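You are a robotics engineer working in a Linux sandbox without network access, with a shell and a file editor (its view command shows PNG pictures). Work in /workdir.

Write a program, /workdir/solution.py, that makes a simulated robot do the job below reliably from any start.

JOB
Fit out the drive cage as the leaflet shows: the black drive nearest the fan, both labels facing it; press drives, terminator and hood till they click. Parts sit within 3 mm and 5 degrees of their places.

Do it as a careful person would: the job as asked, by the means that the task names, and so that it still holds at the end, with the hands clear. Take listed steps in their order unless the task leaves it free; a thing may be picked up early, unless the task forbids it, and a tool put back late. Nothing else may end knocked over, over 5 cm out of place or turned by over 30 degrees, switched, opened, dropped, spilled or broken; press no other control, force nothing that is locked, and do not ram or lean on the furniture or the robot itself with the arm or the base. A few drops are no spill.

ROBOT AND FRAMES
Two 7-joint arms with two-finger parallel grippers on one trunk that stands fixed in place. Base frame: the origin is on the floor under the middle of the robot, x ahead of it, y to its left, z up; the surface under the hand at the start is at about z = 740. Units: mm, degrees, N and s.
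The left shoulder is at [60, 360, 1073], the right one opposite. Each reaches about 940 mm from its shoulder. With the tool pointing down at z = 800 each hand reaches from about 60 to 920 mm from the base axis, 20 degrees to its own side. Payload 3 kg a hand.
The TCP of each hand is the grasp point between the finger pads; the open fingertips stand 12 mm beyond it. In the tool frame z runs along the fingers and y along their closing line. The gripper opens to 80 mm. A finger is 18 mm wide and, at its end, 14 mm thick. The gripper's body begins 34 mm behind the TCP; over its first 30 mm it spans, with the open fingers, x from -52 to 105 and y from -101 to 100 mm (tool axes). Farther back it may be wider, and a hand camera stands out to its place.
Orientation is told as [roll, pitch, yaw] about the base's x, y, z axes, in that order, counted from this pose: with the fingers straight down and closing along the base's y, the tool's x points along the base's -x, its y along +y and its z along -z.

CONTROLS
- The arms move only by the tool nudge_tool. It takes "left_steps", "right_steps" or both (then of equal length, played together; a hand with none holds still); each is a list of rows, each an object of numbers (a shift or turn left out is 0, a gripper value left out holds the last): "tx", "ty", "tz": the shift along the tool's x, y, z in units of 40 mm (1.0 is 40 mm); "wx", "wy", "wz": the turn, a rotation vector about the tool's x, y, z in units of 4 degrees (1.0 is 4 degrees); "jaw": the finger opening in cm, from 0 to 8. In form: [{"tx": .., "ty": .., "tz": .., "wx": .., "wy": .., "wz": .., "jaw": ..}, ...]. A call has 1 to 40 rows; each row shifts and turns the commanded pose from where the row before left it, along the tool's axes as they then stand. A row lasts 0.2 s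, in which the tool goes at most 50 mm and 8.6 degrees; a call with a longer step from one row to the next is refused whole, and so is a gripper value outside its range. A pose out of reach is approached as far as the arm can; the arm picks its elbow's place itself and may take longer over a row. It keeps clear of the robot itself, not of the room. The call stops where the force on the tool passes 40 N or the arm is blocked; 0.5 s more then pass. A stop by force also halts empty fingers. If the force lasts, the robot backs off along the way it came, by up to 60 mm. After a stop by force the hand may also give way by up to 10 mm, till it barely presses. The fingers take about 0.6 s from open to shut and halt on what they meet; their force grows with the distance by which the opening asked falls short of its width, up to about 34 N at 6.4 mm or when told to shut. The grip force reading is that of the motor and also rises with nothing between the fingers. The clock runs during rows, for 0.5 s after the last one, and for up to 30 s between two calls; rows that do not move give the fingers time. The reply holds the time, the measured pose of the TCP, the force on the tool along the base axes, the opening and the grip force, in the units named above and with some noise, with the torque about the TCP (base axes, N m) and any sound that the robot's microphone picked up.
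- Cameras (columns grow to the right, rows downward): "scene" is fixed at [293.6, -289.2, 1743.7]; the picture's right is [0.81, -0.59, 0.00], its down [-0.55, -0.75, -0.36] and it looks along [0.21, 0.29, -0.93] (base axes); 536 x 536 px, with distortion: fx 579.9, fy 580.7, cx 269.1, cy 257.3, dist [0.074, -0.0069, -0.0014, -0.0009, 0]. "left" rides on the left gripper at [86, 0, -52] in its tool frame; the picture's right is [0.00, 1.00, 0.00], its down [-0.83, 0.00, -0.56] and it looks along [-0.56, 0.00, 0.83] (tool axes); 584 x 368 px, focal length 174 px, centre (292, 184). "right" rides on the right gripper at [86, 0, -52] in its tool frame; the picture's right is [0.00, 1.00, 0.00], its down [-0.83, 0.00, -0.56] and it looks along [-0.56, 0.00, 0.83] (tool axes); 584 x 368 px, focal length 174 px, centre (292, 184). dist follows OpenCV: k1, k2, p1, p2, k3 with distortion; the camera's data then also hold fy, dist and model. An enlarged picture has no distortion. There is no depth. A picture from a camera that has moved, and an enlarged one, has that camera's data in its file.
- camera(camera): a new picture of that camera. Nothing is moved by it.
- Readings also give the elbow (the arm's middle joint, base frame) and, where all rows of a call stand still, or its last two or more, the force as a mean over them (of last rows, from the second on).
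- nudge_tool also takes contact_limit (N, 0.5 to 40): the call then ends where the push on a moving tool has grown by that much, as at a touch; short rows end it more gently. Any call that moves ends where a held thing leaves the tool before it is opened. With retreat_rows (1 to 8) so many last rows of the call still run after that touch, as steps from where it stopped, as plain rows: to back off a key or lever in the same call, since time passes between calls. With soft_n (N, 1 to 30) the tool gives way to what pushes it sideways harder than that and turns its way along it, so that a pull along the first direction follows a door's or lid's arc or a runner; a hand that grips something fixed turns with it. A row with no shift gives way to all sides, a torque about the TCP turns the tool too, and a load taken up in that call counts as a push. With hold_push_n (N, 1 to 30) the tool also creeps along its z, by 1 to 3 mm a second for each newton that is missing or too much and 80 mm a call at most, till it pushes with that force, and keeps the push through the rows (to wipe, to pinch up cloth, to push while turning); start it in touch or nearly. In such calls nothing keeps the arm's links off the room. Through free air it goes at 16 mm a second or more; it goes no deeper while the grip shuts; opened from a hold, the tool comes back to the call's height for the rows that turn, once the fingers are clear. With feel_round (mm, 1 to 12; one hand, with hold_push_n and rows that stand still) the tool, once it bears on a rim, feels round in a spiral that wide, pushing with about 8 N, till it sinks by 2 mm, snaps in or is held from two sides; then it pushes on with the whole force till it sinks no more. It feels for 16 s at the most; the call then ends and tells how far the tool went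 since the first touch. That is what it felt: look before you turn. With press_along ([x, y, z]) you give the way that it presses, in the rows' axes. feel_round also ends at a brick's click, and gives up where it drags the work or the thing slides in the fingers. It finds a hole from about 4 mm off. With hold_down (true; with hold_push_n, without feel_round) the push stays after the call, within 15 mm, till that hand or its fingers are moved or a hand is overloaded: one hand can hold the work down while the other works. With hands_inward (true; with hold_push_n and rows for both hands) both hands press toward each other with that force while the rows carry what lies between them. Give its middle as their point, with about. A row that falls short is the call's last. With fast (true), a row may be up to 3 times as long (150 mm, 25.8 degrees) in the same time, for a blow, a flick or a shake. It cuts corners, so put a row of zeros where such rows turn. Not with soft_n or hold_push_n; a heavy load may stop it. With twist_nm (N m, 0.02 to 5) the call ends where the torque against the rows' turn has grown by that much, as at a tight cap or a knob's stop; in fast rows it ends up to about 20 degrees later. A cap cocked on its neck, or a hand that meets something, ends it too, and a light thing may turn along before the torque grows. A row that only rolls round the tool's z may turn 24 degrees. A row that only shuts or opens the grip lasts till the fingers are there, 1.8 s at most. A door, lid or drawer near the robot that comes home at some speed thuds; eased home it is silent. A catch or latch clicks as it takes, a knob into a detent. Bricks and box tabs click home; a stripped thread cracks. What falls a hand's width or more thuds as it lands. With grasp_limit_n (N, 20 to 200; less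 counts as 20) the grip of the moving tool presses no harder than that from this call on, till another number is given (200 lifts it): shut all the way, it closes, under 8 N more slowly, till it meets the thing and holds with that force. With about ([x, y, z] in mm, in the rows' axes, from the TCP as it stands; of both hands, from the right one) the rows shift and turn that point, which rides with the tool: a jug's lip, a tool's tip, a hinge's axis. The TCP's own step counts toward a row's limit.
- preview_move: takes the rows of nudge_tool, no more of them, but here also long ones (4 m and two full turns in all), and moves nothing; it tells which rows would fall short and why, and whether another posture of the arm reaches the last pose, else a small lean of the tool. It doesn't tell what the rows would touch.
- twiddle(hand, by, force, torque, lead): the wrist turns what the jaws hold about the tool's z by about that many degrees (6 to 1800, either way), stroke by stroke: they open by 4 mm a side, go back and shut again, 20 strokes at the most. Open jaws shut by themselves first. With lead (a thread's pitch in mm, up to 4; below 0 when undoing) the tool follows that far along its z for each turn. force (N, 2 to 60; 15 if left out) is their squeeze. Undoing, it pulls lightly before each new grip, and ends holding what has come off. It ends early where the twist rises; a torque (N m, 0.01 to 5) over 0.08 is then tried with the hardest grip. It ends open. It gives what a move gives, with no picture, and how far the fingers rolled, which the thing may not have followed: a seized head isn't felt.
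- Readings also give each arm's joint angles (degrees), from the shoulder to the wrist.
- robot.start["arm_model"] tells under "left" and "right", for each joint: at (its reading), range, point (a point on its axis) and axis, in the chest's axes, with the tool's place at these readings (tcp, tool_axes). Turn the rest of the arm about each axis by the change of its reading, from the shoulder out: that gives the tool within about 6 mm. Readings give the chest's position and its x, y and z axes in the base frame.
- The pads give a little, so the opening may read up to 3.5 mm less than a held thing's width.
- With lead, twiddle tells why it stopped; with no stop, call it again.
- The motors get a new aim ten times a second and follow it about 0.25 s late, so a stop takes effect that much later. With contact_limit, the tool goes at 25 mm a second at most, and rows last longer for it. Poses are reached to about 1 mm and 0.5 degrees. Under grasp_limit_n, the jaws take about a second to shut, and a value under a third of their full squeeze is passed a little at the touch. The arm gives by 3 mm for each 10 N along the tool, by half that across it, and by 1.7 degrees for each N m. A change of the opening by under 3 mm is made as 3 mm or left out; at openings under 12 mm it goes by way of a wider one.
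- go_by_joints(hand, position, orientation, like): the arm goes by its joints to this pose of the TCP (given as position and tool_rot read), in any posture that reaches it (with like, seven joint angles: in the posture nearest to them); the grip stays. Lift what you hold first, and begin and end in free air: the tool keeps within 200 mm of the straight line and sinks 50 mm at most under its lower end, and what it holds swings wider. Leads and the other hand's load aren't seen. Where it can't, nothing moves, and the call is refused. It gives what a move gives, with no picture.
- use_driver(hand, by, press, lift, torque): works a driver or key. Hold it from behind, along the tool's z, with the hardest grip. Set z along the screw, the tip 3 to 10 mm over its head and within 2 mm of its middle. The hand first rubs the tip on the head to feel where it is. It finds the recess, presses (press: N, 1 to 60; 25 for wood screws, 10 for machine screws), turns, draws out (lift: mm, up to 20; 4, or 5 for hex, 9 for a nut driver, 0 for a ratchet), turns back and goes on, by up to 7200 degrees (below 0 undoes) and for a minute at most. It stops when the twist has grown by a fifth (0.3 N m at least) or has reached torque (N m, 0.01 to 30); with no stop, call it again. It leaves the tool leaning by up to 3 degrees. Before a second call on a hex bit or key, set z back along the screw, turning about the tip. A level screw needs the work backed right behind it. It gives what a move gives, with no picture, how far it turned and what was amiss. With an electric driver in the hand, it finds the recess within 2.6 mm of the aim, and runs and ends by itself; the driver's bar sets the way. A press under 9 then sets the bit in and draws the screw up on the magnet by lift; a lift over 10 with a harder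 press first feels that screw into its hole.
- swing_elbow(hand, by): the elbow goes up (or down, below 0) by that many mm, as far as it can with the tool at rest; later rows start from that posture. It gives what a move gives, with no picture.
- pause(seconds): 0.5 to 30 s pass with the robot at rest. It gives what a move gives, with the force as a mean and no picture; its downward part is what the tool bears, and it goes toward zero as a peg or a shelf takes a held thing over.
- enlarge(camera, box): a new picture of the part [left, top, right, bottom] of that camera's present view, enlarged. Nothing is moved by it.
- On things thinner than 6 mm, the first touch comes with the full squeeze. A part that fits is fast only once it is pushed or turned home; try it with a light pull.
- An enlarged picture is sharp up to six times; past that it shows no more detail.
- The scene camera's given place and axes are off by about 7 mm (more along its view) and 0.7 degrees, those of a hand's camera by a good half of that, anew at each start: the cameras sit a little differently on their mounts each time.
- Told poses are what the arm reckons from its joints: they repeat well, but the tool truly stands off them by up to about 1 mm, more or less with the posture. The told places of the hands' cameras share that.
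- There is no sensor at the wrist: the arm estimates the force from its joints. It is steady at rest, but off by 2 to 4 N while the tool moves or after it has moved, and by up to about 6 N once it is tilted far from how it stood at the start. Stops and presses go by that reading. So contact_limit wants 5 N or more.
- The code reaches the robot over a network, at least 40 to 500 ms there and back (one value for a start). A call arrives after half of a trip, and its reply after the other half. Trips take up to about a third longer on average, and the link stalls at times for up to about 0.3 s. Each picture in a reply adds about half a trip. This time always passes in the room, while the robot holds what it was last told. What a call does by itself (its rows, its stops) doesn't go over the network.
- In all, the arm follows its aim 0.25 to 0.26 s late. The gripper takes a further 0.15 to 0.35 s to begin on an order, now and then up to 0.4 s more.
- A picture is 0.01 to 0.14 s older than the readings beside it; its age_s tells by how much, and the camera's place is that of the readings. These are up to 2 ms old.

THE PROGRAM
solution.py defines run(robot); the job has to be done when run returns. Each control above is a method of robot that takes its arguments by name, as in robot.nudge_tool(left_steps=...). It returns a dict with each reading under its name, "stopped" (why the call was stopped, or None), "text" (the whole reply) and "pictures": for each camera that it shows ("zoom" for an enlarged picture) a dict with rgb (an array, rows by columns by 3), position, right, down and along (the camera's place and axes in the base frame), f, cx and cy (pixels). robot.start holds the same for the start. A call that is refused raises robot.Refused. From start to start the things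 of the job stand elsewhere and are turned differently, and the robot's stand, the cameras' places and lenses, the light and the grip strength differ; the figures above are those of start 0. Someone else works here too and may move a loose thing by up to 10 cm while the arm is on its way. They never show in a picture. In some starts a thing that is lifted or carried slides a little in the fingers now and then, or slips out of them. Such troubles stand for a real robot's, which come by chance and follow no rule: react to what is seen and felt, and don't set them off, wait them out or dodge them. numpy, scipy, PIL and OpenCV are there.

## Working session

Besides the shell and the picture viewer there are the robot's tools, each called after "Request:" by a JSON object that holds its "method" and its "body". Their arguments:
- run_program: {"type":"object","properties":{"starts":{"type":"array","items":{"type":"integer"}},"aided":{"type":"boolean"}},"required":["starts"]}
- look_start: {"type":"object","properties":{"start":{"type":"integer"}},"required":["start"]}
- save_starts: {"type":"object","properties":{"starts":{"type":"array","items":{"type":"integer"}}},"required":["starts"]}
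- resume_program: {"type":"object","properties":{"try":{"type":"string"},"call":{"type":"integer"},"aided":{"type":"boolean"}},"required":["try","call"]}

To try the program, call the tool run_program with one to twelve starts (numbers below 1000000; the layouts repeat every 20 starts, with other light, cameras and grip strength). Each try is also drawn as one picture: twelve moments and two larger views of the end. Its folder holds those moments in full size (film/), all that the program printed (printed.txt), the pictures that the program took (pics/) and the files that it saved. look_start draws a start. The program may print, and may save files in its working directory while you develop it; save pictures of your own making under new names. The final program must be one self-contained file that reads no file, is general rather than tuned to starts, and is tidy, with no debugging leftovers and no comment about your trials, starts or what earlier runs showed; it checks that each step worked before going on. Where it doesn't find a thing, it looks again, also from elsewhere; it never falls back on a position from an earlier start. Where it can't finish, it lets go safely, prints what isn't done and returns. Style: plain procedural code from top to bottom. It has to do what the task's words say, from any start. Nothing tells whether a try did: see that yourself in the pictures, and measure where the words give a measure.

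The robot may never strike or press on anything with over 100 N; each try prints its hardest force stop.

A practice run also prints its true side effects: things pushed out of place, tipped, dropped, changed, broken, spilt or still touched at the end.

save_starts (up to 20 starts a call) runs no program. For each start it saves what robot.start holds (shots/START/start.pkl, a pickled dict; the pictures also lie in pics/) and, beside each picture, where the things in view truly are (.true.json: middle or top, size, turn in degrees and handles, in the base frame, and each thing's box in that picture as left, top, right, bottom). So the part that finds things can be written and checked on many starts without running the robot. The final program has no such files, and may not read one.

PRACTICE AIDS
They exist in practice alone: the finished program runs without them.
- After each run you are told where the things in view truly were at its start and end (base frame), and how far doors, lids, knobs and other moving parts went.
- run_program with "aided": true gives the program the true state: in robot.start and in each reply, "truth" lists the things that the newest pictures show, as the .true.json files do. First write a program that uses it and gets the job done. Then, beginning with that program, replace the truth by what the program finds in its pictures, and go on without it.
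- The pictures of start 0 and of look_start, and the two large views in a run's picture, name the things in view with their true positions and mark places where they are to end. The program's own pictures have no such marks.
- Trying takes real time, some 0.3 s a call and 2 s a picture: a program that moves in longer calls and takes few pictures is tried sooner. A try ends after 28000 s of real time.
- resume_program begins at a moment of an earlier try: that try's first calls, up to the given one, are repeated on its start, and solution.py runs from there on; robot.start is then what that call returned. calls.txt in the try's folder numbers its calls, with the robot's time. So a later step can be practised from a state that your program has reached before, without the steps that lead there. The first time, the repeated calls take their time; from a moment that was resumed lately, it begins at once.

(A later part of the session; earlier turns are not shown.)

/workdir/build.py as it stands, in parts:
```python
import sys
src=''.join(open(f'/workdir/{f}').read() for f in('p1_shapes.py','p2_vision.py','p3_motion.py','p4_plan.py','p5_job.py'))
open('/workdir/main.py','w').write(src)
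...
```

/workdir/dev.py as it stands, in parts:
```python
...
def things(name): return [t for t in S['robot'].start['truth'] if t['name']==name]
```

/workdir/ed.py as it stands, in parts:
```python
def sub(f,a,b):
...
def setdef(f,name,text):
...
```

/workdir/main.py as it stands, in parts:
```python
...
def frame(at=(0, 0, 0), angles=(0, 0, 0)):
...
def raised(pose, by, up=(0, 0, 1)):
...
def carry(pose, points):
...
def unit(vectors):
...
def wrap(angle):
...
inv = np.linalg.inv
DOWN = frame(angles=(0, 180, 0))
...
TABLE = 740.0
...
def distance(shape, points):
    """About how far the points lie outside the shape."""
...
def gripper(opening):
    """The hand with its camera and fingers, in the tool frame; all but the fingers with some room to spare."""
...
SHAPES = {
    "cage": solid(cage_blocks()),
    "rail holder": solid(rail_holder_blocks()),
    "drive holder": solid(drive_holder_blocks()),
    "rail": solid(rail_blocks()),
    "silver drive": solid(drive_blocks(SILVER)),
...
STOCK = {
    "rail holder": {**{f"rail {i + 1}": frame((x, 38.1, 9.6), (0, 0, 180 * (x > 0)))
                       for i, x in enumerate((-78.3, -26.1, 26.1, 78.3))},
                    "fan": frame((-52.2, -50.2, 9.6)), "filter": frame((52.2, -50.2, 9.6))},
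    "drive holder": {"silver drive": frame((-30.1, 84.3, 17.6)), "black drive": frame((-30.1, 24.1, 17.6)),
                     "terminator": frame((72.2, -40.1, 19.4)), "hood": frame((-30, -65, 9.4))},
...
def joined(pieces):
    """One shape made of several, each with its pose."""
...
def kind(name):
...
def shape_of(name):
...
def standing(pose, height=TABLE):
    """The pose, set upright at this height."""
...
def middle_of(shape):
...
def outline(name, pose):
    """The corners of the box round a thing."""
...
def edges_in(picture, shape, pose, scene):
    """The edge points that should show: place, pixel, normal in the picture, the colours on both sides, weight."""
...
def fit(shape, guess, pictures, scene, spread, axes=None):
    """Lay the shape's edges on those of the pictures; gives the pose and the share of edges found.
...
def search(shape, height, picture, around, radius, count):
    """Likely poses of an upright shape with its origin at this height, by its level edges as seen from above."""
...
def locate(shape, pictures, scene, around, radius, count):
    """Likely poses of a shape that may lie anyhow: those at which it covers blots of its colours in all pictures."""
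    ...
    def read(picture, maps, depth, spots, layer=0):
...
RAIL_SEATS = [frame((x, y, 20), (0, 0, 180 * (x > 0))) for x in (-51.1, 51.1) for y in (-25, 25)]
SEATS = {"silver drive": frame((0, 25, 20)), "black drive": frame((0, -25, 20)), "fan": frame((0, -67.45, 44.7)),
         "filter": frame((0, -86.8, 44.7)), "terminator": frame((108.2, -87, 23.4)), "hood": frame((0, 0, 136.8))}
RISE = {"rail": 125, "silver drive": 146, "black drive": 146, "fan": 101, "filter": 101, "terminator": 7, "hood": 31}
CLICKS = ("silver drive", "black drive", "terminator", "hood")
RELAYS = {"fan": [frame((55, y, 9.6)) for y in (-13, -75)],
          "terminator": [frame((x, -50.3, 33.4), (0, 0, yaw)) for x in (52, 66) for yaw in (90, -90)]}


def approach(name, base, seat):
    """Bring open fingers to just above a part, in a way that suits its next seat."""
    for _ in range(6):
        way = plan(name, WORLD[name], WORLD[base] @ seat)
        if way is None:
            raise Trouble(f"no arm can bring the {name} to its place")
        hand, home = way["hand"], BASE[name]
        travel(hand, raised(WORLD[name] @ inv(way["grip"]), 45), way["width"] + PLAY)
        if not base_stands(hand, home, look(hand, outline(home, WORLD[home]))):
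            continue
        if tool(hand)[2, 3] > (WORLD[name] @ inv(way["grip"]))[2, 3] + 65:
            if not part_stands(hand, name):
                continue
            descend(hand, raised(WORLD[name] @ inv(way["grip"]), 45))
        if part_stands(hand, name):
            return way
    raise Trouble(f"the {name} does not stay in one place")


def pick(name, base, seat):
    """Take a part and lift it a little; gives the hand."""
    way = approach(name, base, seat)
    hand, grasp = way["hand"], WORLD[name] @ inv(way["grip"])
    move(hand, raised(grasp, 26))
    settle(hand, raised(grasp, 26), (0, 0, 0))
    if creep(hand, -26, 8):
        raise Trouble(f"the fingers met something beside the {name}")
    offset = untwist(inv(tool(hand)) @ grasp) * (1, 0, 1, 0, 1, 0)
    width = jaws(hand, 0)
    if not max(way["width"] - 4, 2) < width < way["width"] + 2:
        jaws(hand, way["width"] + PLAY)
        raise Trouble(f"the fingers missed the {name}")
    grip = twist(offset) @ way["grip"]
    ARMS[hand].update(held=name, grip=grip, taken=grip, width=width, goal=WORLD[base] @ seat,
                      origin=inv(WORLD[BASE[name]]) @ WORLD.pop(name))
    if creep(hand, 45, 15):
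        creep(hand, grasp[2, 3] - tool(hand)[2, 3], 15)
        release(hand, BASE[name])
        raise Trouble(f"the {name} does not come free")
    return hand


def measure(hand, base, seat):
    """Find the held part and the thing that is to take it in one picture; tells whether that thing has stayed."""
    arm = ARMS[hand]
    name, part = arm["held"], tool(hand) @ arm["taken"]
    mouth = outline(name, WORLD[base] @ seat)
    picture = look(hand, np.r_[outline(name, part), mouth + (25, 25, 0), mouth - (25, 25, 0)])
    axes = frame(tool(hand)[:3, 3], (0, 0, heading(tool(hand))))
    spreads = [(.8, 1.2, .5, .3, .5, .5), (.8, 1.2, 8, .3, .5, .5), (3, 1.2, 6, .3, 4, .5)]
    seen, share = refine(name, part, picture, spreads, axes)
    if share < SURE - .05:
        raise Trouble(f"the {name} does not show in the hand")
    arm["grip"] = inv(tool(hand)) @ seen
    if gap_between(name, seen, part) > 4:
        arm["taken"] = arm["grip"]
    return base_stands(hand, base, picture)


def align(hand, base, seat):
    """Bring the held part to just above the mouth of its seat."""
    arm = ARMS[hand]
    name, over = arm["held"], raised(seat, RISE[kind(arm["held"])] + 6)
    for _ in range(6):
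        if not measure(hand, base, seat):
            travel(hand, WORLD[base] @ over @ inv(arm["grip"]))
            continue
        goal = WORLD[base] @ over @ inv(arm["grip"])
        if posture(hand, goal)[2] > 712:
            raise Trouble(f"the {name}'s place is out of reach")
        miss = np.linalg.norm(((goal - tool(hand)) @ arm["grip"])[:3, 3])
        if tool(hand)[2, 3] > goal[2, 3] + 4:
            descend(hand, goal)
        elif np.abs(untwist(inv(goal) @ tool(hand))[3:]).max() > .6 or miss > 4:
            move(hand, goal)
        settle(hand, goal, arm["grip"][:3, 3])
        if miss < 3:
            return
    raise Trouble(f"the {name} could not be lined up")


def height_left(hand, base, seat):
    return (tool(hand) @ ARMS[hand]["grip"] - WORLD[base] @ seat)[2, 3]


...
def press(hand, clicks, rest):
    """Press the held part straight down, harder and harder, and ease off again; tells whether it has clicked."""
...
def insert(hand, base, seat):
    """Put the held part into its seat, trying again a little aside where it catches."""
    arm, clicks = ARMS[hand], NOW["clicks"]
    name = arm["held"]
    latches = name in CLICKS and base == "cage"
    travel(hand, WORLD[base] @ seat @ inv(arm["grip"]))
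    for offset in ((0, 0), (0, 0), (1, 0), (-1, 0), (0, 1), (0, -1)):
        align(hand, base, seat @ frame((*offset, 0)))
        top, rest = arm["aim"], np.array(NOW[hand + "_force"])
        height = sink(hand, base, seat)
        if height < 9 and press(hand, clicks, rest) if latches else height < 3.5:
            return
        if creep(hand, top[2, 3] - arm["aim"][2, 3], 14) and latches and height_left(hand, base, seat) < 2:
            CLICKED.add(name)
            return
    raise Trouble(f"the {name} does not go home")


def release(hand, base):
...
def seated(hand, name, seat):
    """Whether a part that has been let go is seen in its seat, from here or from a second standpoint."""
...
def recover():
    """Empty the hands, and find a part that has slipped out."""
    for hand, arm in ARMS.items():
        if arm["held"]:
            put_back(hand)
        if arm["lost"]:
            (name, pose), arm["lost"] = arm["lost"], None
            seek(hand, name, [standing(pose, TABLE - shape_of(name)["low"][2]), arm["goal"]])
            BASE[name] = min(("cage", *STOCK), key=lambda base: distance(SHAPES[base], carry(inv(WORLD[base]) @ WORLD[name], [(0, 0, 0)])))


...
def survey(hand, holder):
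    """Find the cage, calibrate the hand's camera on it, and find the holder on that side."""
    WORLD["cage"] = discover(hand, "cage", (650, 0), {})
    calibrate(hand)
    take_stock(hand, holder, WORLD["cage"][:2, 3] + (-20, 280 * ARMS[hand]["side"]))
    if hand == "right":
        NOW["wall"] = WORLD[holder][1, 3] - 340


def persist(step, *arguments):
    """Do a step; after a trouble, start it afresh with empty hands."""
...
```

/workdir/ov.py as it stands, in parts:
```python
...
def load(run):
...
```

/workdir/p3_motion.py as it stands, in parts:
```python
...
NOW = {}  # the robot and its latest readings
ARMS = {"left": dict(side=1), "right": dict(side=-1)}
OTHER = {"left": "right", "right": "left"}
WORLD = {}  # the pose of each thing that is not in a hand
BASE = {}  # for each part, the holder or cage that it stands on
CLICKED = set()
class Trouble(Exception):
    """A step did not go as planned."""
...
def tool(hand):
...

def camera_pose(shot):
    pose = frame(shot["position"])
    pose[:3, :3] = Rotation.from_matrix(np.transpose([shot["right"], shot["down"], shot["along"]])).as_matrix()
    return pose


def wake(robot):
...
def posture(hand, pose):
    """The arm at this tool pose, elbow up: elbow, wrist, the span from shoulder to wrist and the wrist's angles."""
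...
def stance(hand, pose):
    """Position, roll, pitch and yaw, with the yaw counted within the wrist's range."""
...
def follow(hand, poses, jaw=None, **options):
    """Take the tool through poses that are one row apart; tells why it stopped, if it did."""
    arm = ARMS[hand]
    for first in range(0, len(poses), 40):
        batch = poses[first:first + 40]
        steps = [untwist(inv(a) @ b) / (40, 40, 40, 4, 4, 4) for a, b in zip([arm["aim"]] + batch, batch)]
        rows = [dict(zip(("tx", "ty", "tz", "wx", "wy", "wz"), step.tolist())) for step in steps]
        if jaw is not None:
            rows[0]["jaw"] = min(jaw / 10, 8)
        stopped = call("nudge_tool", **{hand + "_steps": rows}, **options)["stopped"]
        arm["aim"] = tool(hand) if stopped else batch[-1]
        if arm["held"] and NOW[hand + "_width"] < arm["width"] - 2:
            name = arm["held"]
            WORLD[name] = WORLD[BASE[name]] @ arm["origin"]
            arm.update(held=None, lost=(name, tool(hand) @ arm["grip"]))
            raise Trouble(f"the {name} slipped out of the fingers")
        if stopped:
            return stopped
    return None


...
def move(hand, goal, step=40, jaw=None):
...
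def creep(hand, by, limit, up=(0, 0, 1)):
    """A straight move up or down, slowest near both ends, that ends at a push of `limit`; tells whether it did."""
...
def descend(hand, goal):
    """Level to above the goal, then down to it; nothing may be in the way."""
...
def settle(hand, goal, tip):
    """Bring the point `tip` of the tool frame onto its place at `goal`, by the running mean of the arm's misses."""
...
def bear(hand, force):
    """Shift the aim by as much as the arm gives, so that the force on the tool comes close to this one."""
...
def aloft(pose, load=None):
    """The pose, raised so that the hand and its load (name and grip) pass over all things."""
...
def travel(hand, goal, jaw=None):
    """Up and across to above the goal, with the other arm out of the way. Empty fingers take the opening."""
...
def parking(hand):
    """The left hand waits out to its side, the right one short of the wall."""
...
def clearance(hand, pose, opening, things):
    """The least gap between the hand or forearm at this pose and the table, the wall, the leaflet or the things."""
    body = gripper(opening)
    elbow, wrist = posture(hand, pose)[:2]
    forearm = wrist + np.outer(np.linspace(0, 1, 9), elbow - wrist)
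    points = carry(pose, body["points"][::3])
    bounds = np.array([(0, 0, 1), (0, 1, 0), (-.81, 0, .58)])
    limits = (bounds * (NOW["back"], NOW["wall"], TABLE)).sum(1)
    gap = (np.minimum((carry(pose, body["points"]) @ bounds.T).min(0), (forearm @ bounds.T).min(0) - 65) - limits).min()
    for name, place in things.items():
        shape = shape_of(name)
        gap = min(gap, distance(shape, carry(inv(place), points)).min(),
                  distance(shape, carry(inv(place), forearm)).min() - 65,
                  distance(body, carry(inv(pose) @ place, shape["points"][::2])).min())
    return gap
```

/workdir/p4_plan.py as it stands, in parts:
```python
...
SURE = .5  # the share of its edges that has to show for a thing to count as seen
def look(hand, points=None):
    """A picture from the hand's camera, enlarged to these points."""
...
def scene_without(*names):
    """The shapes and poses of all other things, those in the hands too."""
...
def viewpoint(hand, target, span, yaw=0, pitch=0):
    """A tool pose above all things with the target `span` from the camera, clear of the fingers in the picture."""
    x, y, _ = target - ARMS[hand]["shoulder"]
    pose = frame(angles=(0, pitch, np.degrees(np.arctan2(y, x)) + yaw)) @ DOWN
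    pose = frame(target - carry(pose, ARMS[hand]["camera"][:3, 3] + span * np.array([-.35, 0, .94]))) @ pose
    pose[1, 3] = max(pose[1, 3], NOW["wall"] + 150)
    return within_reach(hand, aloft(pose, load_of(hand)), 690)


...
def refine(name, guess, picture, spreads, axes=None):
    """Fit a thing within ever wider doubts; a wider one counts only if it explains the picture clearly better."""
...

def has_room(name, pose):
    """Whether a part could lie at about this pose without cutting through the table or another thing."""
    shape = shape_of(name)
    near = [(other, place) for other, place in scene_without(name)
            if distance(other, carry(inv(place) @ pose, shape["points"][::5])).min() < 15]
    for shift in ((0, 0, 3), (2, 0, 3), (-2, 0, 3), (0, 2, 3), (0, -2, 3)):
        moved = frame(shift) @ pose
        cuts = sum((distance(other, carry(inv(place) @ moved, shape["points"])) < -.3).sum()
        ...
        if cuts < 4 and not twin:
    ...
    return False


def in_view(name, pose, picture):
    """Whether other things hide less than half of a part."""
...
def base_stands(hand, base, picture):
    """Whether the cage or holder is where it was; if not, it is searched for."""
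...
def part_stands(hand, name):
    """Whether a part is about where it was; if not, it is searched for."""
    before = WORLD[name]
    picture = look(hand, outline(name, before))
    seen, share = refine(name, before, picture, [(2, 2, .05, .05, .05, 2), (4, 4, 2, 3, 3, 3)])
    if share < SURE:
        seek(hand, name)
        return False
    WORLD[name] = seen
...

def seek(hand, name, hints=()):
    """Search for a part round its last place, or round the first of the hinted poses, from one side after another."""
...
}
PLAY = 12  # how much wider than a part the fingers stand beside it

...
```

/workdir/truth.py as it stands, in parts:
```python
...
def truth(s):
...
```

```bash
cd /workdir && python3 - <<'E'
from ed import *
s=open('p4_plan.py').read()
s=s[:s.index('def seek(hand')]+'''def ranked(name, guesses, pictures, doubt):
    """The fitted guesses with their ratings, best first; a mostly hidden pose or one inside other things rates low."""
    shape, scene, results = shape_of(name), scene_without(name), []
    spread = np.repeat((1, 150 / np.linalg.norm(shape["high"] - shape["low"])), 3) * doubt
    for guess in guesses:
        pose, share = fit(shape, guess, pictures, scene, spread)
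        shown = np.mean([edges_in(picture, shape, pose, scene)[4].sum() for picture in pictures]) / len(shape["points"])
        results.append((pose, share * min(shown / .06, 1) - min(cuts(name, pose), 60) / 300))
    return sorted(results, key=lambda result: -result[1])


def resting(name, angles, picture, around, count):
    """Likely poses of a part that rests on the table or a plate, turned by these angles from upright."""
    rest = frame(angles=angles) @ frame(-middle_of(shape_of(name)))
    shape = joined([(shape_of(name), rest)])
    poses = (pose @ rest for pose in search(shape, TABLE + 6 - shape["low"][2], picture, around, 200, 12 * count))
    return list(itertools.islice((pose for pose in poses if cuts(name, pose) < 4 and in_view(name, pose, picture)), count))


def view(target, half, span, yaw, pitch):
    """A picture of the room round a target, from the hand on its side."""
    hand = "left" if target[1] > WORLD["cage"][1, 3] else "right"
    travel(hand, viewpoint(hand, target, span, yaw, pitch), 80)
    return look(hand, target + np.multiply(half, list(itertools.product((-1, 1), repeat=3))))


def inspect(name, pose):
    """Look closely, from three sides, at where a part seems to lie; tells whether it does, and notes its pose."""
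    shape, box = shape_of(name), outline(name, pose)
    pictures = [view(box.mean(0), np.ptp(box, axis=0) / 2 + 10, 250, *side) for side in ((0, 20), (-75, -5), (75, -5))]
    pose = ranked(name, [pose] + locate(shape, pictures, scene_without(name), box.mean(0), 50, 2), pictures, 4)[0][0]
    flips = [frame(middle_of(shape), angles) @ frame(-middle_of(shape)) for angles in np.r_[[(0, 0, 0)], 180 * np.eye(3)]]
    pose, rating = ranked(name, [pose @ flip for flip in flips], pictures, 2.5)[0]
    if rating > SURE - .08:
        WORLD[name], BASE[name] = pose, None
    return rating > SURE - .08


def seek(name, hints=()):
    """Search for a part round its last place, or round the first of the hinted poses, from more and more sides."""
    hints, pictures, tried = [*hints, WORLD[name]], [], []
    spot = np.r_[hints[0][:2, 3], TABLE + 30]
    for standpoints in ([(0, 0, 0)], [(0, -65, 0), (0, 65, 0)], [(200, 0, 10), (-200, 0, 10), (0, 0, 35)]):
        for aside, yaw, pitch in standpoints:
            pictures.append(view(spot + (0, aside, 0), (200, 200, 30), 400, yaw, pitch))
        guesses = hints + resting(name, (0, 0, 0), pictures[-1], spot, 8)
        if len(pictures) > 1:
            guesses += locate(shape_of(name), pictures, scene_without(name), spot, 400, 5)
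            for angles in ((90, 0, 0), (-90, 0, 0), (0, 90, 0), (0, -90, 0)):
                guesses += resting(name, angles, pictures[-3], spot, 2)
        for pose, rating in ranked(name, guesses, pictures, 4.5)[:len(standpoints)]:
            middle = outline(name, pose).mean(0)
            if rating > (.3 if len(pictures) > 1 else SURE) and all(np.linalg.norm(middle - old) > 12 for old in tried):
                if inspect(name, pose):
                    return
                tried.append(middle)
    raise Trouble(f"the {name} was not found")


# ------------------------------------------------------------------------------------------- planning

# The ways to take each kind of part: the yaw of the hand, the width between the pads, the breadth of the faces that
# they press, the middle of these faces' top, how far below that the fingertips may reach, and a penalty.
HANDLES = {
    "rail": [(90, 4, 26.8, (-2, 0, 146), 17, 0), (0, 26.8, 4, (-2, 0, 146), 17, 2)],
    "silver drive": [(0, 26, 90, (0, 0, 147), 18, 0)],
    "black drive": [(0, 26, 90, (0, 0, 147), 18, 0)],
    "fan": [(90, 29.4, 10.9, (0, 0, 102), 19, 0)],
    "filter": [(90, 29.6, 5.7, (0, 0, 102), 19, 0)],
    "terminator": [(0, 47.4, 15, (0, 0, 30), 22, 0), (90, 16, 47, (0, 0, 30), 22, 0)],
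    "hood": [(0, 11.7, 58, (0, 0, 54), 17, 0), (90, 56.7, 11.7, (0, 0, 54), 17, 1)],
}
# Further ways for a part that has fallen. These, and a hand that leans far or stands off centre, are called bold.
BOLD_HANDLES = {
    "rail": [(0, 33, 8, (0, 0, z), 25, 0) for z in (127, 90, 45)]
    + [(90, 4, 20, (-2, 0, z), depth, penalty) for z, depth, penalty in ((146, 9, 2), (146, 5, 4), (42, 25, 1))],
    "silver drive": [(0, 26, 90, (0, 0, 95), 18, 0)],
    "black drive": [(0, 26, 90, (0, 0, 95), 18, 0)],
}
PLAY = 12  # how much wider than a part the fingers stand beside it


def strain(hand, pose):
    """How awkward a pose is for the arm; infinite where the arm cannot take it."""
    span, (roll, bend, turn) = posture(hand, pose)[2:]
    x, y, _ = pose[:3, 3] - ARMS[hand]["shoulder"]
    upright = 45 - ARMS[hand]["side"] * (stance(hand, pose)[5] - np.degrees(np.arctan2(y, x)))
    spare = 164 - max(abs(upright), abs(upright + wrap(turn + 45 - upright)))
    apart = ARMS[hand]["side"] * (pose - parking(OTHER[hand]))[1, 3]
    if span > 706 or span < 300 or spare < 14 or apart < 260 or roll > 95 or bend < 8:
        return np.inf
    return (max(span - 660, 0) / 30) ** 2 + (max(45 - spare, 0) / 20) ** 2 + (max(roll - bend, 0) / 25) ** 2


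def effort(hand, name, place, grip):
    """How awkward it is to hold a part at a place and above it; the grip is the part's pose in the tool frame."""
    pose = place @ inv(grip)
    lean = np.degrees(np.arccos(np.clip(-pose[2, 2], -1, 1)))
    low = strain(hand, pose) if lean < 66 else np.inf
    return lean / 30 + (lean / 35) ** 2 + (max(low, strain(hand, aloft(pose, (name, grip)))) if low < np.inf else low)


def way_out(place, grip):
    """The direction in which the fingers leave a part: along it if it about stands, else as steeply as they can."""
    closing = (place @ inv(grip))[:3, 1]
    return place[:3, 2] * np.sign(place[2, 2]) if abs(place[2, 2]) > .75 else unit((0, 0, 1) - closing * closing[2])


def is_free(hand, name, place, grip, width):
    """Whether the open hand has room round a part at this place, and on its way there."""
    others = {other: pose for other, pose in WORLD.items() if other != name}
    return all(clearance(hand, raised(place @ inv(grip), by, way_out(place, grip)), round(width + PLAY), others) > 1.2
               for by in (0, 20))


def holds(name, place, bold):
    """The ways in which a hand can take a part that lies at this place."""
    handles = HANDLES[kind(name)] + BOLD_HANDLES.get(kind(name), []) * bold
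    pitches = range(-180, 180, 5) if bold else range(-40, 16, 5)
    for handle, flip, pitch, hand in itertools.product(handles, (0, 180), pitches, ARMS):
        yaw, width, breadth, top, depth, penalty = handle
        cos, sin = np.cos(np.radians(pitch)), abs(np.sin(np.radians(pitch)))
        site = frame(np.add(top, (0, 0, 12 * cos + 9 * sin - depth)), (0, 0, yaw + flip))
        cost = effort(hand, name, place, inv(site @ frame(angles=(0, pitch, 0)) @ DOWN)) + penalty
        for off in sorted(np.linspace(-1, 1, 31), key=abs)[:31 if bold else 1] if cost < np.inf else ():
            grip = inv(site @ frame((off * (breadth / 2 + 12 * sin + 9 * abs(cos) - 3.5), 0, 0), (0, pitch, 0)) @ DOWN)
            if (is_free(hand, name, place, grip, width)
                    and distance(gripper(round(width + 2)), carry(grip, shape_of(name)["points"])).min() > 0):
                cost += 3 * off ** 2 if bold else (max(pitch, 0) / 14) ** 2
                yield dict(cost=cost, hand=hand, grip=grip, width=width)
                break


def plans(name, start, goals, bold=False):
    """For each goal to which one hand can bring a part, the easiest way to do so; the easiest goals come first."""
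    ways = [dict(way, goal=index, cost=way["cost"] + effort(way["hand"], name, goal, way["grip"]))
            for way in holds(name, start, bold) for index, goal in enumerate(goals)]
    served = set()
    for way in sorted((way for way in ways if way["cost"] < np.inf), key=lambda way: way["cost"]):
        if way["goal"] not in served and is_free(way["hand"], name, goals[way["goal"]], way["grip"], way["width"]):
            served.add(way["goal"])
            yield way


def cost_of(name, start, goal):
    return next(plans(name, start, [goal]), dict(cost=100))["cost"]


def pockets(name):
    """The free pockets and ledges of the holders that can take a part, each as the holder and a seat on it."""
    own = [(holder, seat @ frame(angles=(0, 0, yaw))) for holder, stock in STOCK.items() for other, seat in stock.items()
           for yaw in (0, 180) if kind(other) == kind(name)]
    spots = own + [("rail holder", seat) for seat in LEDGES.get(name, ())]
    return [(holder, seat) for holder, seat in spots if cuts(name, WORLD[holder] @ seat) < 4]


def clearings(name, rests):
    """Places on the bare table round the holders for a part that is turned from upright by one of these angles."""
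    rng, spots = np.random.default_rng(0), []
    low, high = (NOW["back"] - 310, NOW["wall"] + 120, 0), (NOW["back"] - 20, WORLD["rail holder"][1, 3] + 280, 360)
    for (x, y, yaw), angles in zip(rng.uniform(low, high, (400, 3)), itertools.cycle(rests)):
        pose = frame((x, y, 0), (0, 0, yaw)) @ frame(angles=angles) @ frame(-middle_of(shape_of(name)))
        pose = raised(pose, TABLE - outline(name, pose)[:, 2].min())
        points = carry(pose, shape_of(name)["points"][::5])
        if all(distance(shape, carry(inv(place), points)).min() > 30 for shape, place in scene_without(name)):
            spots.append((None, pose))
    return spots


def route(name, start, goal, stages):
    """The cost and the stops of an easy way to a goal, with at most one stop of each stage, these in their order."""
    best = cost_of(name, start, goal), []
    for bold, stage in [(False, 0)] + [(True, stage) for stage in range(len(stages))] if stages else ():
        if best[0] < 100:
            break
        places = [pose_of(base) @ seat for base, seat in stages[stage]]
        for way in itertools.islice(plans(name, start, places, bold), 6):
            cost, stops = route(name, places[way["goal"]], goal, stages[:stage])
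            if way["cost"] + cost < best[0]:
                best = way["cost"] + cost, [stages[stage][way["goal"]], *stops]
    return best
'''
open('p4_plan.py','w').write(s)
setdef('p4_plan.py','has_room','''def cuts(name, pose):
    """How many edge points have to cut into the table or another thing if a part lies at about this pose."""
    shape, counts = shape_of(name), []
    near = [(other, place) for other, place in scene_without(name)
            if distance(other, carry(inv(place) @ pose, shape["points"][::5])).min() < 15]
    if any(other is shape and np.linalg.norm(carry(place - pose, middle_of(shape))) < 14 for other, place in near):
        return len(shape["points"])
    for shift in ((0, 0, 3), (2, 0, 3), (-2, 0, 3), (0, 2, 3), (0, -2, 3)):
        moved = frame(shift) @ pose
        counts.append((carry(moved, shape["points"])[:, 2] < TABLE - 3).sum())
        for other, place in near:
            counts[-1] += (distance(other, carry(inv(place) @ moved, shape["points"])) < -.3).sum()
            counts[-1] += (distance(shape, carry(inv(moved) @ place, other["points"])) < -.3).sum()
        if counts[-1] < 4:
            break
    return min(counts)''')
sub('p4_plan.py','''    seen, share = refine(name, before, picture, [(2, 2, .05, .05, .05, 2), (4, 4, 2, 3, 3, 3)])
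    if share < SURE:
        seek(hand, name)''','''    axes = frame(outline(name, before).mean(0))
    seen, share = refine(name, before, picture, [(2, 2, .05, .05, .05, 2), (4, 4, 2, 3, 3, 3)], axes)
    if share < SURE:
        seek(name)''')
sub('p4_plan.py','''            seek(hand, name)
        else:''','''            seek(name)
            BASE[name] = holder
        else:''')
sub('p4_plan.py','''    pose[1, 3] = max(pose[1, 3], NOW["wall"] + 150)
''','''    pose[1, 3] = max(pose[1, 3], NOW["wall"] + 150)
''')
sub('p3_motion.py','WORLD[name] = WORLD[BASE[name]] @ arm["origin"]','WORLD[name] = pose_of(BASE[name]) @ arm["origin"]')
sub('p3_motion.py','''def camera_pose(shot):''','''def pose_of(base):
    return WORLD[base] if base else np.eye(4)


def camera_pose(shot):''')
sub('p3_motion.py',"BASE = {}  # for each part, the holder or cage that it stands on","BASE = {}  # for each part, the holder or cage that it stands on, or None")
sub('p3_motion.py','''    for name, place in things.items():
        shape = shape_of(name)
        gap = min(''','''    for name, place in things.items():
        shape = shape_of(name)
        if gap > 0 and np.linalg.norm(place[:2, 3] - pose[:2, 3]) < 450:
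            gap = min(''')
sub('p3_motion.py','''                  distance(shape, carry(inv(place), forearm)).min() - 65,
                  distance(body,''','''                      distance(shape, carry(inv(place), forearm)).min() - 65,
                      distance(body,''')
# ---------------- job
f='p5_job.py'
sub(f,'''RELAYS = {"fan": [frame((55, y, 9.6)) for y in (-13, -75)],
          "terminator": [frame((x, -50.3, 33.4), (0, 0, yaw)) for x in (52, 66) for yaw in (90, -90)]}
''','')
sub('p4_plan.py','''PLAY = 12 ''','''LEDGES = {"fan": [frame((55, y, 9.6)) for y in (-13, -75)],  # where the rail holder can keep a part for the other hand
          "terminator": [frame((x, -50.3, 33.4), (0, 0, yaw)) for x in (52, 66) for yaw in (90, -90)]}
PLAY = 12 ''')
setdef(f,'approach','''def approach(name, base, seat):
    """Bring open fingers to just above a part, in a way that suits its next seat."""
    for _ in range(6):
        ways = (way for bold in (False, True) for way in plans(name, WORLD[name], [pose_of(base) @ seat], bold)
                if base != "cage" or not bold)
        way = next(ways, None)
        if way is None:
            raise Trouble(f"no arm can bring the {name} to its place")
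        hand, home, over = way["hand"], BASE[name], hover(name, way, 45)
        travel(hand, over, way["width"] + PLAY)
        if home and not base_stands(hand, home, look(hand, outline(home, WORLD[home]))):
            continue
        if tool(hand)[2, 3] > over[2, 3] + 20 and not part_stands(hand, name):
            continue
        if tool(hand)[2, 3] > over[2, 3] + 20:
            descend(hand, hover(name, way, 45))
        if part_stands(hand, name):
            return way
    raise Trouble(f"the {name} does not stay in one place")


def hover(name, way, gap):
    """The tool's pose at this distance before it takes a part."""
    return raised(WORLD[name] @ inv(way["grip"]), gap, way_out(WORLD[name], way["grip"]))''')
sub(f,'''    hand, grasp = way["hand"], WORLD[name] @ inv(way["grip"])
    move(hand, raised(grasp, 26))
    settle(hand, raised(grasp, 26), (0, 0, 0))
    if creep(hand, -26, 8):''','''    hand, grasp, up = way["hand"], hover(name, way, 0), way_out(WORLD[name], way["grip"])
    move(hand, hover(name, way, 26))
    settle(hand, hover(name, way, 26), (0, 0, 0))
    if creep(hand, -26, 8, up):''')
sub(f,'''goal=WORLD[base] @ seat,
                      origin=inv(WORLD[BASE[name]]) @ WORLD.pop(name))
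    if creep(hand, 45, 15):
        creep(hand, grasp[2, 3] - tool(hand)[2, 3], 15)''','''goal=pose_of(base) @ seat,
                      origin=inv(pose_of(BASE[name])) @ WORLD.pop(name))
    if creep(hand, 45, 15, up):
        creep(hand, (grasp - tool(hand))[:3, 3] @ up, 15, up)''')
sub(f,'''    mouth = outline(name, WORLD[base] @ seat)
''','''    mouth = outline(name, WORLD[base] @ seat if base else part)
''')
sub(f,'''    return base_stands(hand, base, picture)


def align''','''    return not base or base_stands(hand, base, picture)


def align''')
s=open(f).read()
s=s.replace('WORLD[base] @ over','pose_of(base) @ over').replace('- WORLD[base] @ seat)[2, 3]','- pose_of(base) @ seat)[2, 3]').replace('travel(hand, WORLD[base] @','travel(hand, pose_of(base) @')
open(f,'w').write(s)
sub(f,'''        if height < 9 and press(hand, clicks, rest) if latches else height < 3.5:
            return''','''        if height < 9 and press(hand, clicks, rest) if latches else height < 3.5:
            if not base:
                bear(hand, rest + (0, 0, 1.5))
            return''')
sub(f,'''            seek(hand, name, [standing(pose, TABLE - shape_of(name)["low"][2]), arm["goal"]])
            BASE[name] = min(("cage", *STOCK), key=lambda base: distance(SHAPES[base], carry(inv(WORLD[base]) @ WORLD[name], [(0, 0, 0)])))
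''','''            seek(name, [standing(pose, TABLE - shape_of(name)["low"][2]), arm["goal"]])
''')
setdef(f,'install','''def transfer(name, base, seat):
    hand = pick(name, base, seat)
    insert(hand, base, seat)
    release(hand, base)
    return hand


def next_stop(name, goal):
    """Where to set a part down on its way to a goal: in a pocket, standing on the table, or first lying on it."""
    cost, stops = route(name, WORLD[name], goal, [pockets(name)])
    if cost >= 100:
        stands = [] if "drive" in name else clearings(name, [(0, 0, 0)])
        beds = clearings(name, [(0, 90, 0), (0, -90, 0)] if kind(name) in SIDEWAYS else [(90, 0, 0), (-90, 0, 0)])
        cost, stops = route(name, WORLD[name], goal, [pockets(name), stands, beds])
    if cost >= 100:
        raise Trouble(f"no arm can bring the {name} to its place")
    return stops[0] if stops else None


def install(name, seat):
    if name in CLICKED:
        return
    if name == "hood":
        seat = min((seat, seat @ frame(angles=(0, 0, 180))), key=lambda s: cost_of(name, WORLD[name], WORLD["cage"] @ s))
    for _ in range(4):
        stop = next_stop(name, WORLD["cage"] @ seat)
        if stop is None:
            break
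        transfer(name, *stop)
    hand = transfer(name, "cage", seat)
    if not seated(hand, name, seat):
        if name not in CLICKS:
            raise Trouble(f"the {name} does not sit in its place")
        print(f"the {name} has clicked, but it does not show clearly in its place")''')
sub(f,'''CLICKS = (''','''SIDEWAYS = ("rail", "terminator", "silver drive", "black drive")  # these can be taken again lying on their x side
CLICKS = (''')
sub(f,'''        NOW["wall"] = WORLD[holder][1, 3] - 340
''','''        NOW["wall"] = WORLD[holder][1, 3] - 340
    else:
        NOW["back"] = np.mean([WORLD[holder][0, 3] for holder in STOCK]) + 200  # the leaflet leans back from this x
''')
E
python3 build.py dev; cat > tp4.py <<'E'
from main import *
from truth import truth
import pickle,time
class R: pass
def setup(s):
    r=R();r.start=pickle.load(open(f'/workdir/shots/{s}/start.pkl','rb'));wake(r)
    T={}
    for t in truth(s): T[t['name']]=t
    P=lambda t,z:frame((*t['centre'][:2],z),(0,0,t['yaw']))
    WORLD['cage']=P(T['drive cage'],TABLE)@frame((-25,32,0))
    WORLD['drive holder']=P(T['drive holder'],TABLE)
    WORLD['rail holder']=P(T['rail holder'],TABLE) if 'rail holder' in T else {3:frame((670,290,740),(0,0,-90)),8:frame((601,198,740),(0,0,-99)),12:frame((677,189,740),(0,0,-92))}[s]
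    for h,st in STOCK.items():
        for n,p in st.items(): WORLD[n]=WORLD[h]@p;BASE[n]=h
    WORLD['hood']=P(T['cage hood'],749.5)
    if 'fan cassette' in T: WORLD['fan']=P(T['fan cassette'],749.6)
    NOW['wall']=WORLD['drive holder'][1,3]-340;NOW["back"]=(WORLD["drive holder"][0,3]+WORLD["rail holder"][0,3])/2+200
def seats_for():
    rails=[f'rail {i}' for i in(1,2,3,4)]
    costs=np.array([[cost_of(n,WORLD[n],WORLD['cage']@s) for s in RAIL_SEATS] for n in rails])
    return {rails[i]:RAIL_SEATS[j] for i,j in zip(*linear_sum_assignment((costs+1)**2))}|SEATS
if __name__=='__main__':
  import sys
  for s in eval(sys.argv[1]):
    setup(s);out=f'{s:2d} ';t0=time.time()
    for n,seat in seats_for().items():
        g=WORLD['cage']@seat
        if n=='hood': g=min((g,g@frame(angles=(0,0,180))),key=lambda g:cost_of(n,WORLD[n],g))
        w=next(plans(n,WORLD[n],[g]),None)
        if w is None:
            c,st=route(n,WORLD[n],g,[pockets(n)]);out+=f'via{[(b[0],p[:2,3].round().tolist()) for b,p in st]}{c:4.1f} '
        else: out+=f"{w['hand'][0]}{w['cost']:4.1f} "
        WORLD[n]=g
    print(out,round(time.time()-t0),'s',flush=True)
E
export OMP_NUM_THREADS=1 OPENBLAS_NUM_THREADS=1; python3 tp4.py "range(10)" > o1.txt & python3 tp4.py "range(10,20)" > o2.txt; wait; cat o1.txt o2.txt
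```

```text
 0 l 0.0 l 0.0 l 0.0 r 0.0 via[('d', [-30.0, 84.0])] 2.7 via[('d', [-30.0, 24.0])] 2.6 via[]100.0 via[]100.0 via[('r', [52.0, -50.0])] 2.9 r 0.2  10 s
 1 l 0.0 l 1.0 l 1.6 r 2.3 via[('d', [-30.0, 84.0])] 3.9 via[('d', [-30.0, 24.0])] 3.4 l 0.0 l 0.0 via[]100.0 r 0.4  8 s
 2 l 0.4 l 1.6 r 2.6 r 1.4 r 1.3 r 0.1 l 0.1 l 0.0 via[('r', [52.0, -50.0])] 1.3 r 0.0  4 s
 3 l 0.3 l 0.0 l 0.0 l 0.8 via[('d', [-30.0, 84.0])] 6.7 via[('d', [-30.0, 24.0])] 4.7 via[]100.0 via[]100.0 via[]100.0 r 0.1  9 s
 4 l 0.9 r 0.9 l 0.5 r 0.5 r 0.3 r 0.3 l 0.0 l 0.0 via[('r', [52.0, -50.0])] 2.6 r 0.0  5 s
 5 l 3.2 l 3.8 r 4.6 r 2.7 r 1.9 r 0.3 r 3.6 r 0.4 via[]100.0 r 0.0  5 s
 6 l 0.0 l 0.0 l 0.0 l 0.0 via[('d', [-30.0, 84.0])] 3.7 via[('d', [-30.0, 24.0])] 3.6 r 3.9 r 0.0 via[]100.0 r 0.0  10 s
 7 l 0.0 l 0.0 l 0.0 l 0.0 r 0.4 r 0.4 via[]100.0 l 0.0 via[('r', [66.0, -50.0])] 4.1 r 0.0  5 s
 8 l 0.0 l 0.0 l 1.1 r 0.4 r 0.4 r 0.3 l 0.0 l 0.0 via[('r', [52.0, -50.0])] 3.9 r 0.0  5 s
 9 l 0.6 l 1.0 l 0.1 l 0.0 r 0.1 r 0.1 l 0.2 l 0.3 via[('r', [66.0, -50.0])] 1.2 r 0.1  4 s
10 l 0.0 l 0.0 l 0.0 l 0.0 r 1.6 r 0.4 l 0.0 l 0.0 r 0.3 r 0.2  3 s
11 l 0.7 l 2.0 l 0.0 l 0.0 via[('d', [-30.0, 84.0])] 2.6 via[('d', [-30.0, 24.0])] 2.5 r 0.5 r 0.0 via[]100.0 r 0.1  10 s
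12 l 0.7 l 1.8 r 5.0 r 2.7 r 0.7 r 0.7 via[]100.0 via[]100.0 via[]100.0 r 0.1  6 s
13 l 0.0 l 0.0 l 0.0 l 0.0 via[('d', [-30.0, 84.0])] 5.3 via[('d', [-30.0, 24.0])] 5.3 via[]100.0 via[]100.0 via[('r', [66.0, -50.0])] 1.4 r 0.0  8 s
14 l 0.7 l 1.7 l 0.0 l 0.0 r 0.5 r 0.5 l 0.0 l 0.0 via[('r', [52.0, -50.0])] 4.2 r 0.0  6 s
15 l 0.2 l 0.0 l 0.0 l 0.1 via[('d', [-30.0, 84.0])] 3.2 via[('d', [-30.0, 24.0])] 3.1 l 0.0 r 1.0 via[]100.0 r 0.1  10 s
16 l 0.0 l 0.0 l 0.0 r 0.0 r 0.8 r 0.8 via[]100.0 via[]100.0 via[('r', [52.0, -50.0])] 4.5 r 0.8  6 s
17 l 0.0 l 0.0 l 0.0 l 0.0 r 0.3 r 0.3 l 0.0 l 0.0 via[('r', [52.0, -50.0])] 4.3 r 0.0  5 s
18 l 1.3 l 2.0 l 0.0 l 0.0 r 0.1 r 0.1 l 0.2 l 0.3 via[('r', [52.0, -50.0])] 1.2 r 0.0  5 s
19 l 0.1 l 1.0 r 3.8 r 1.3 via[('d', [-30.0, 84.0])] 3.5 via[('d', [-30.0, 24.0])] 3.4 via[]100.0 via[]100.0 via[('r', [66.0, -50.0])] 1.7 r 0.2  10 s
```

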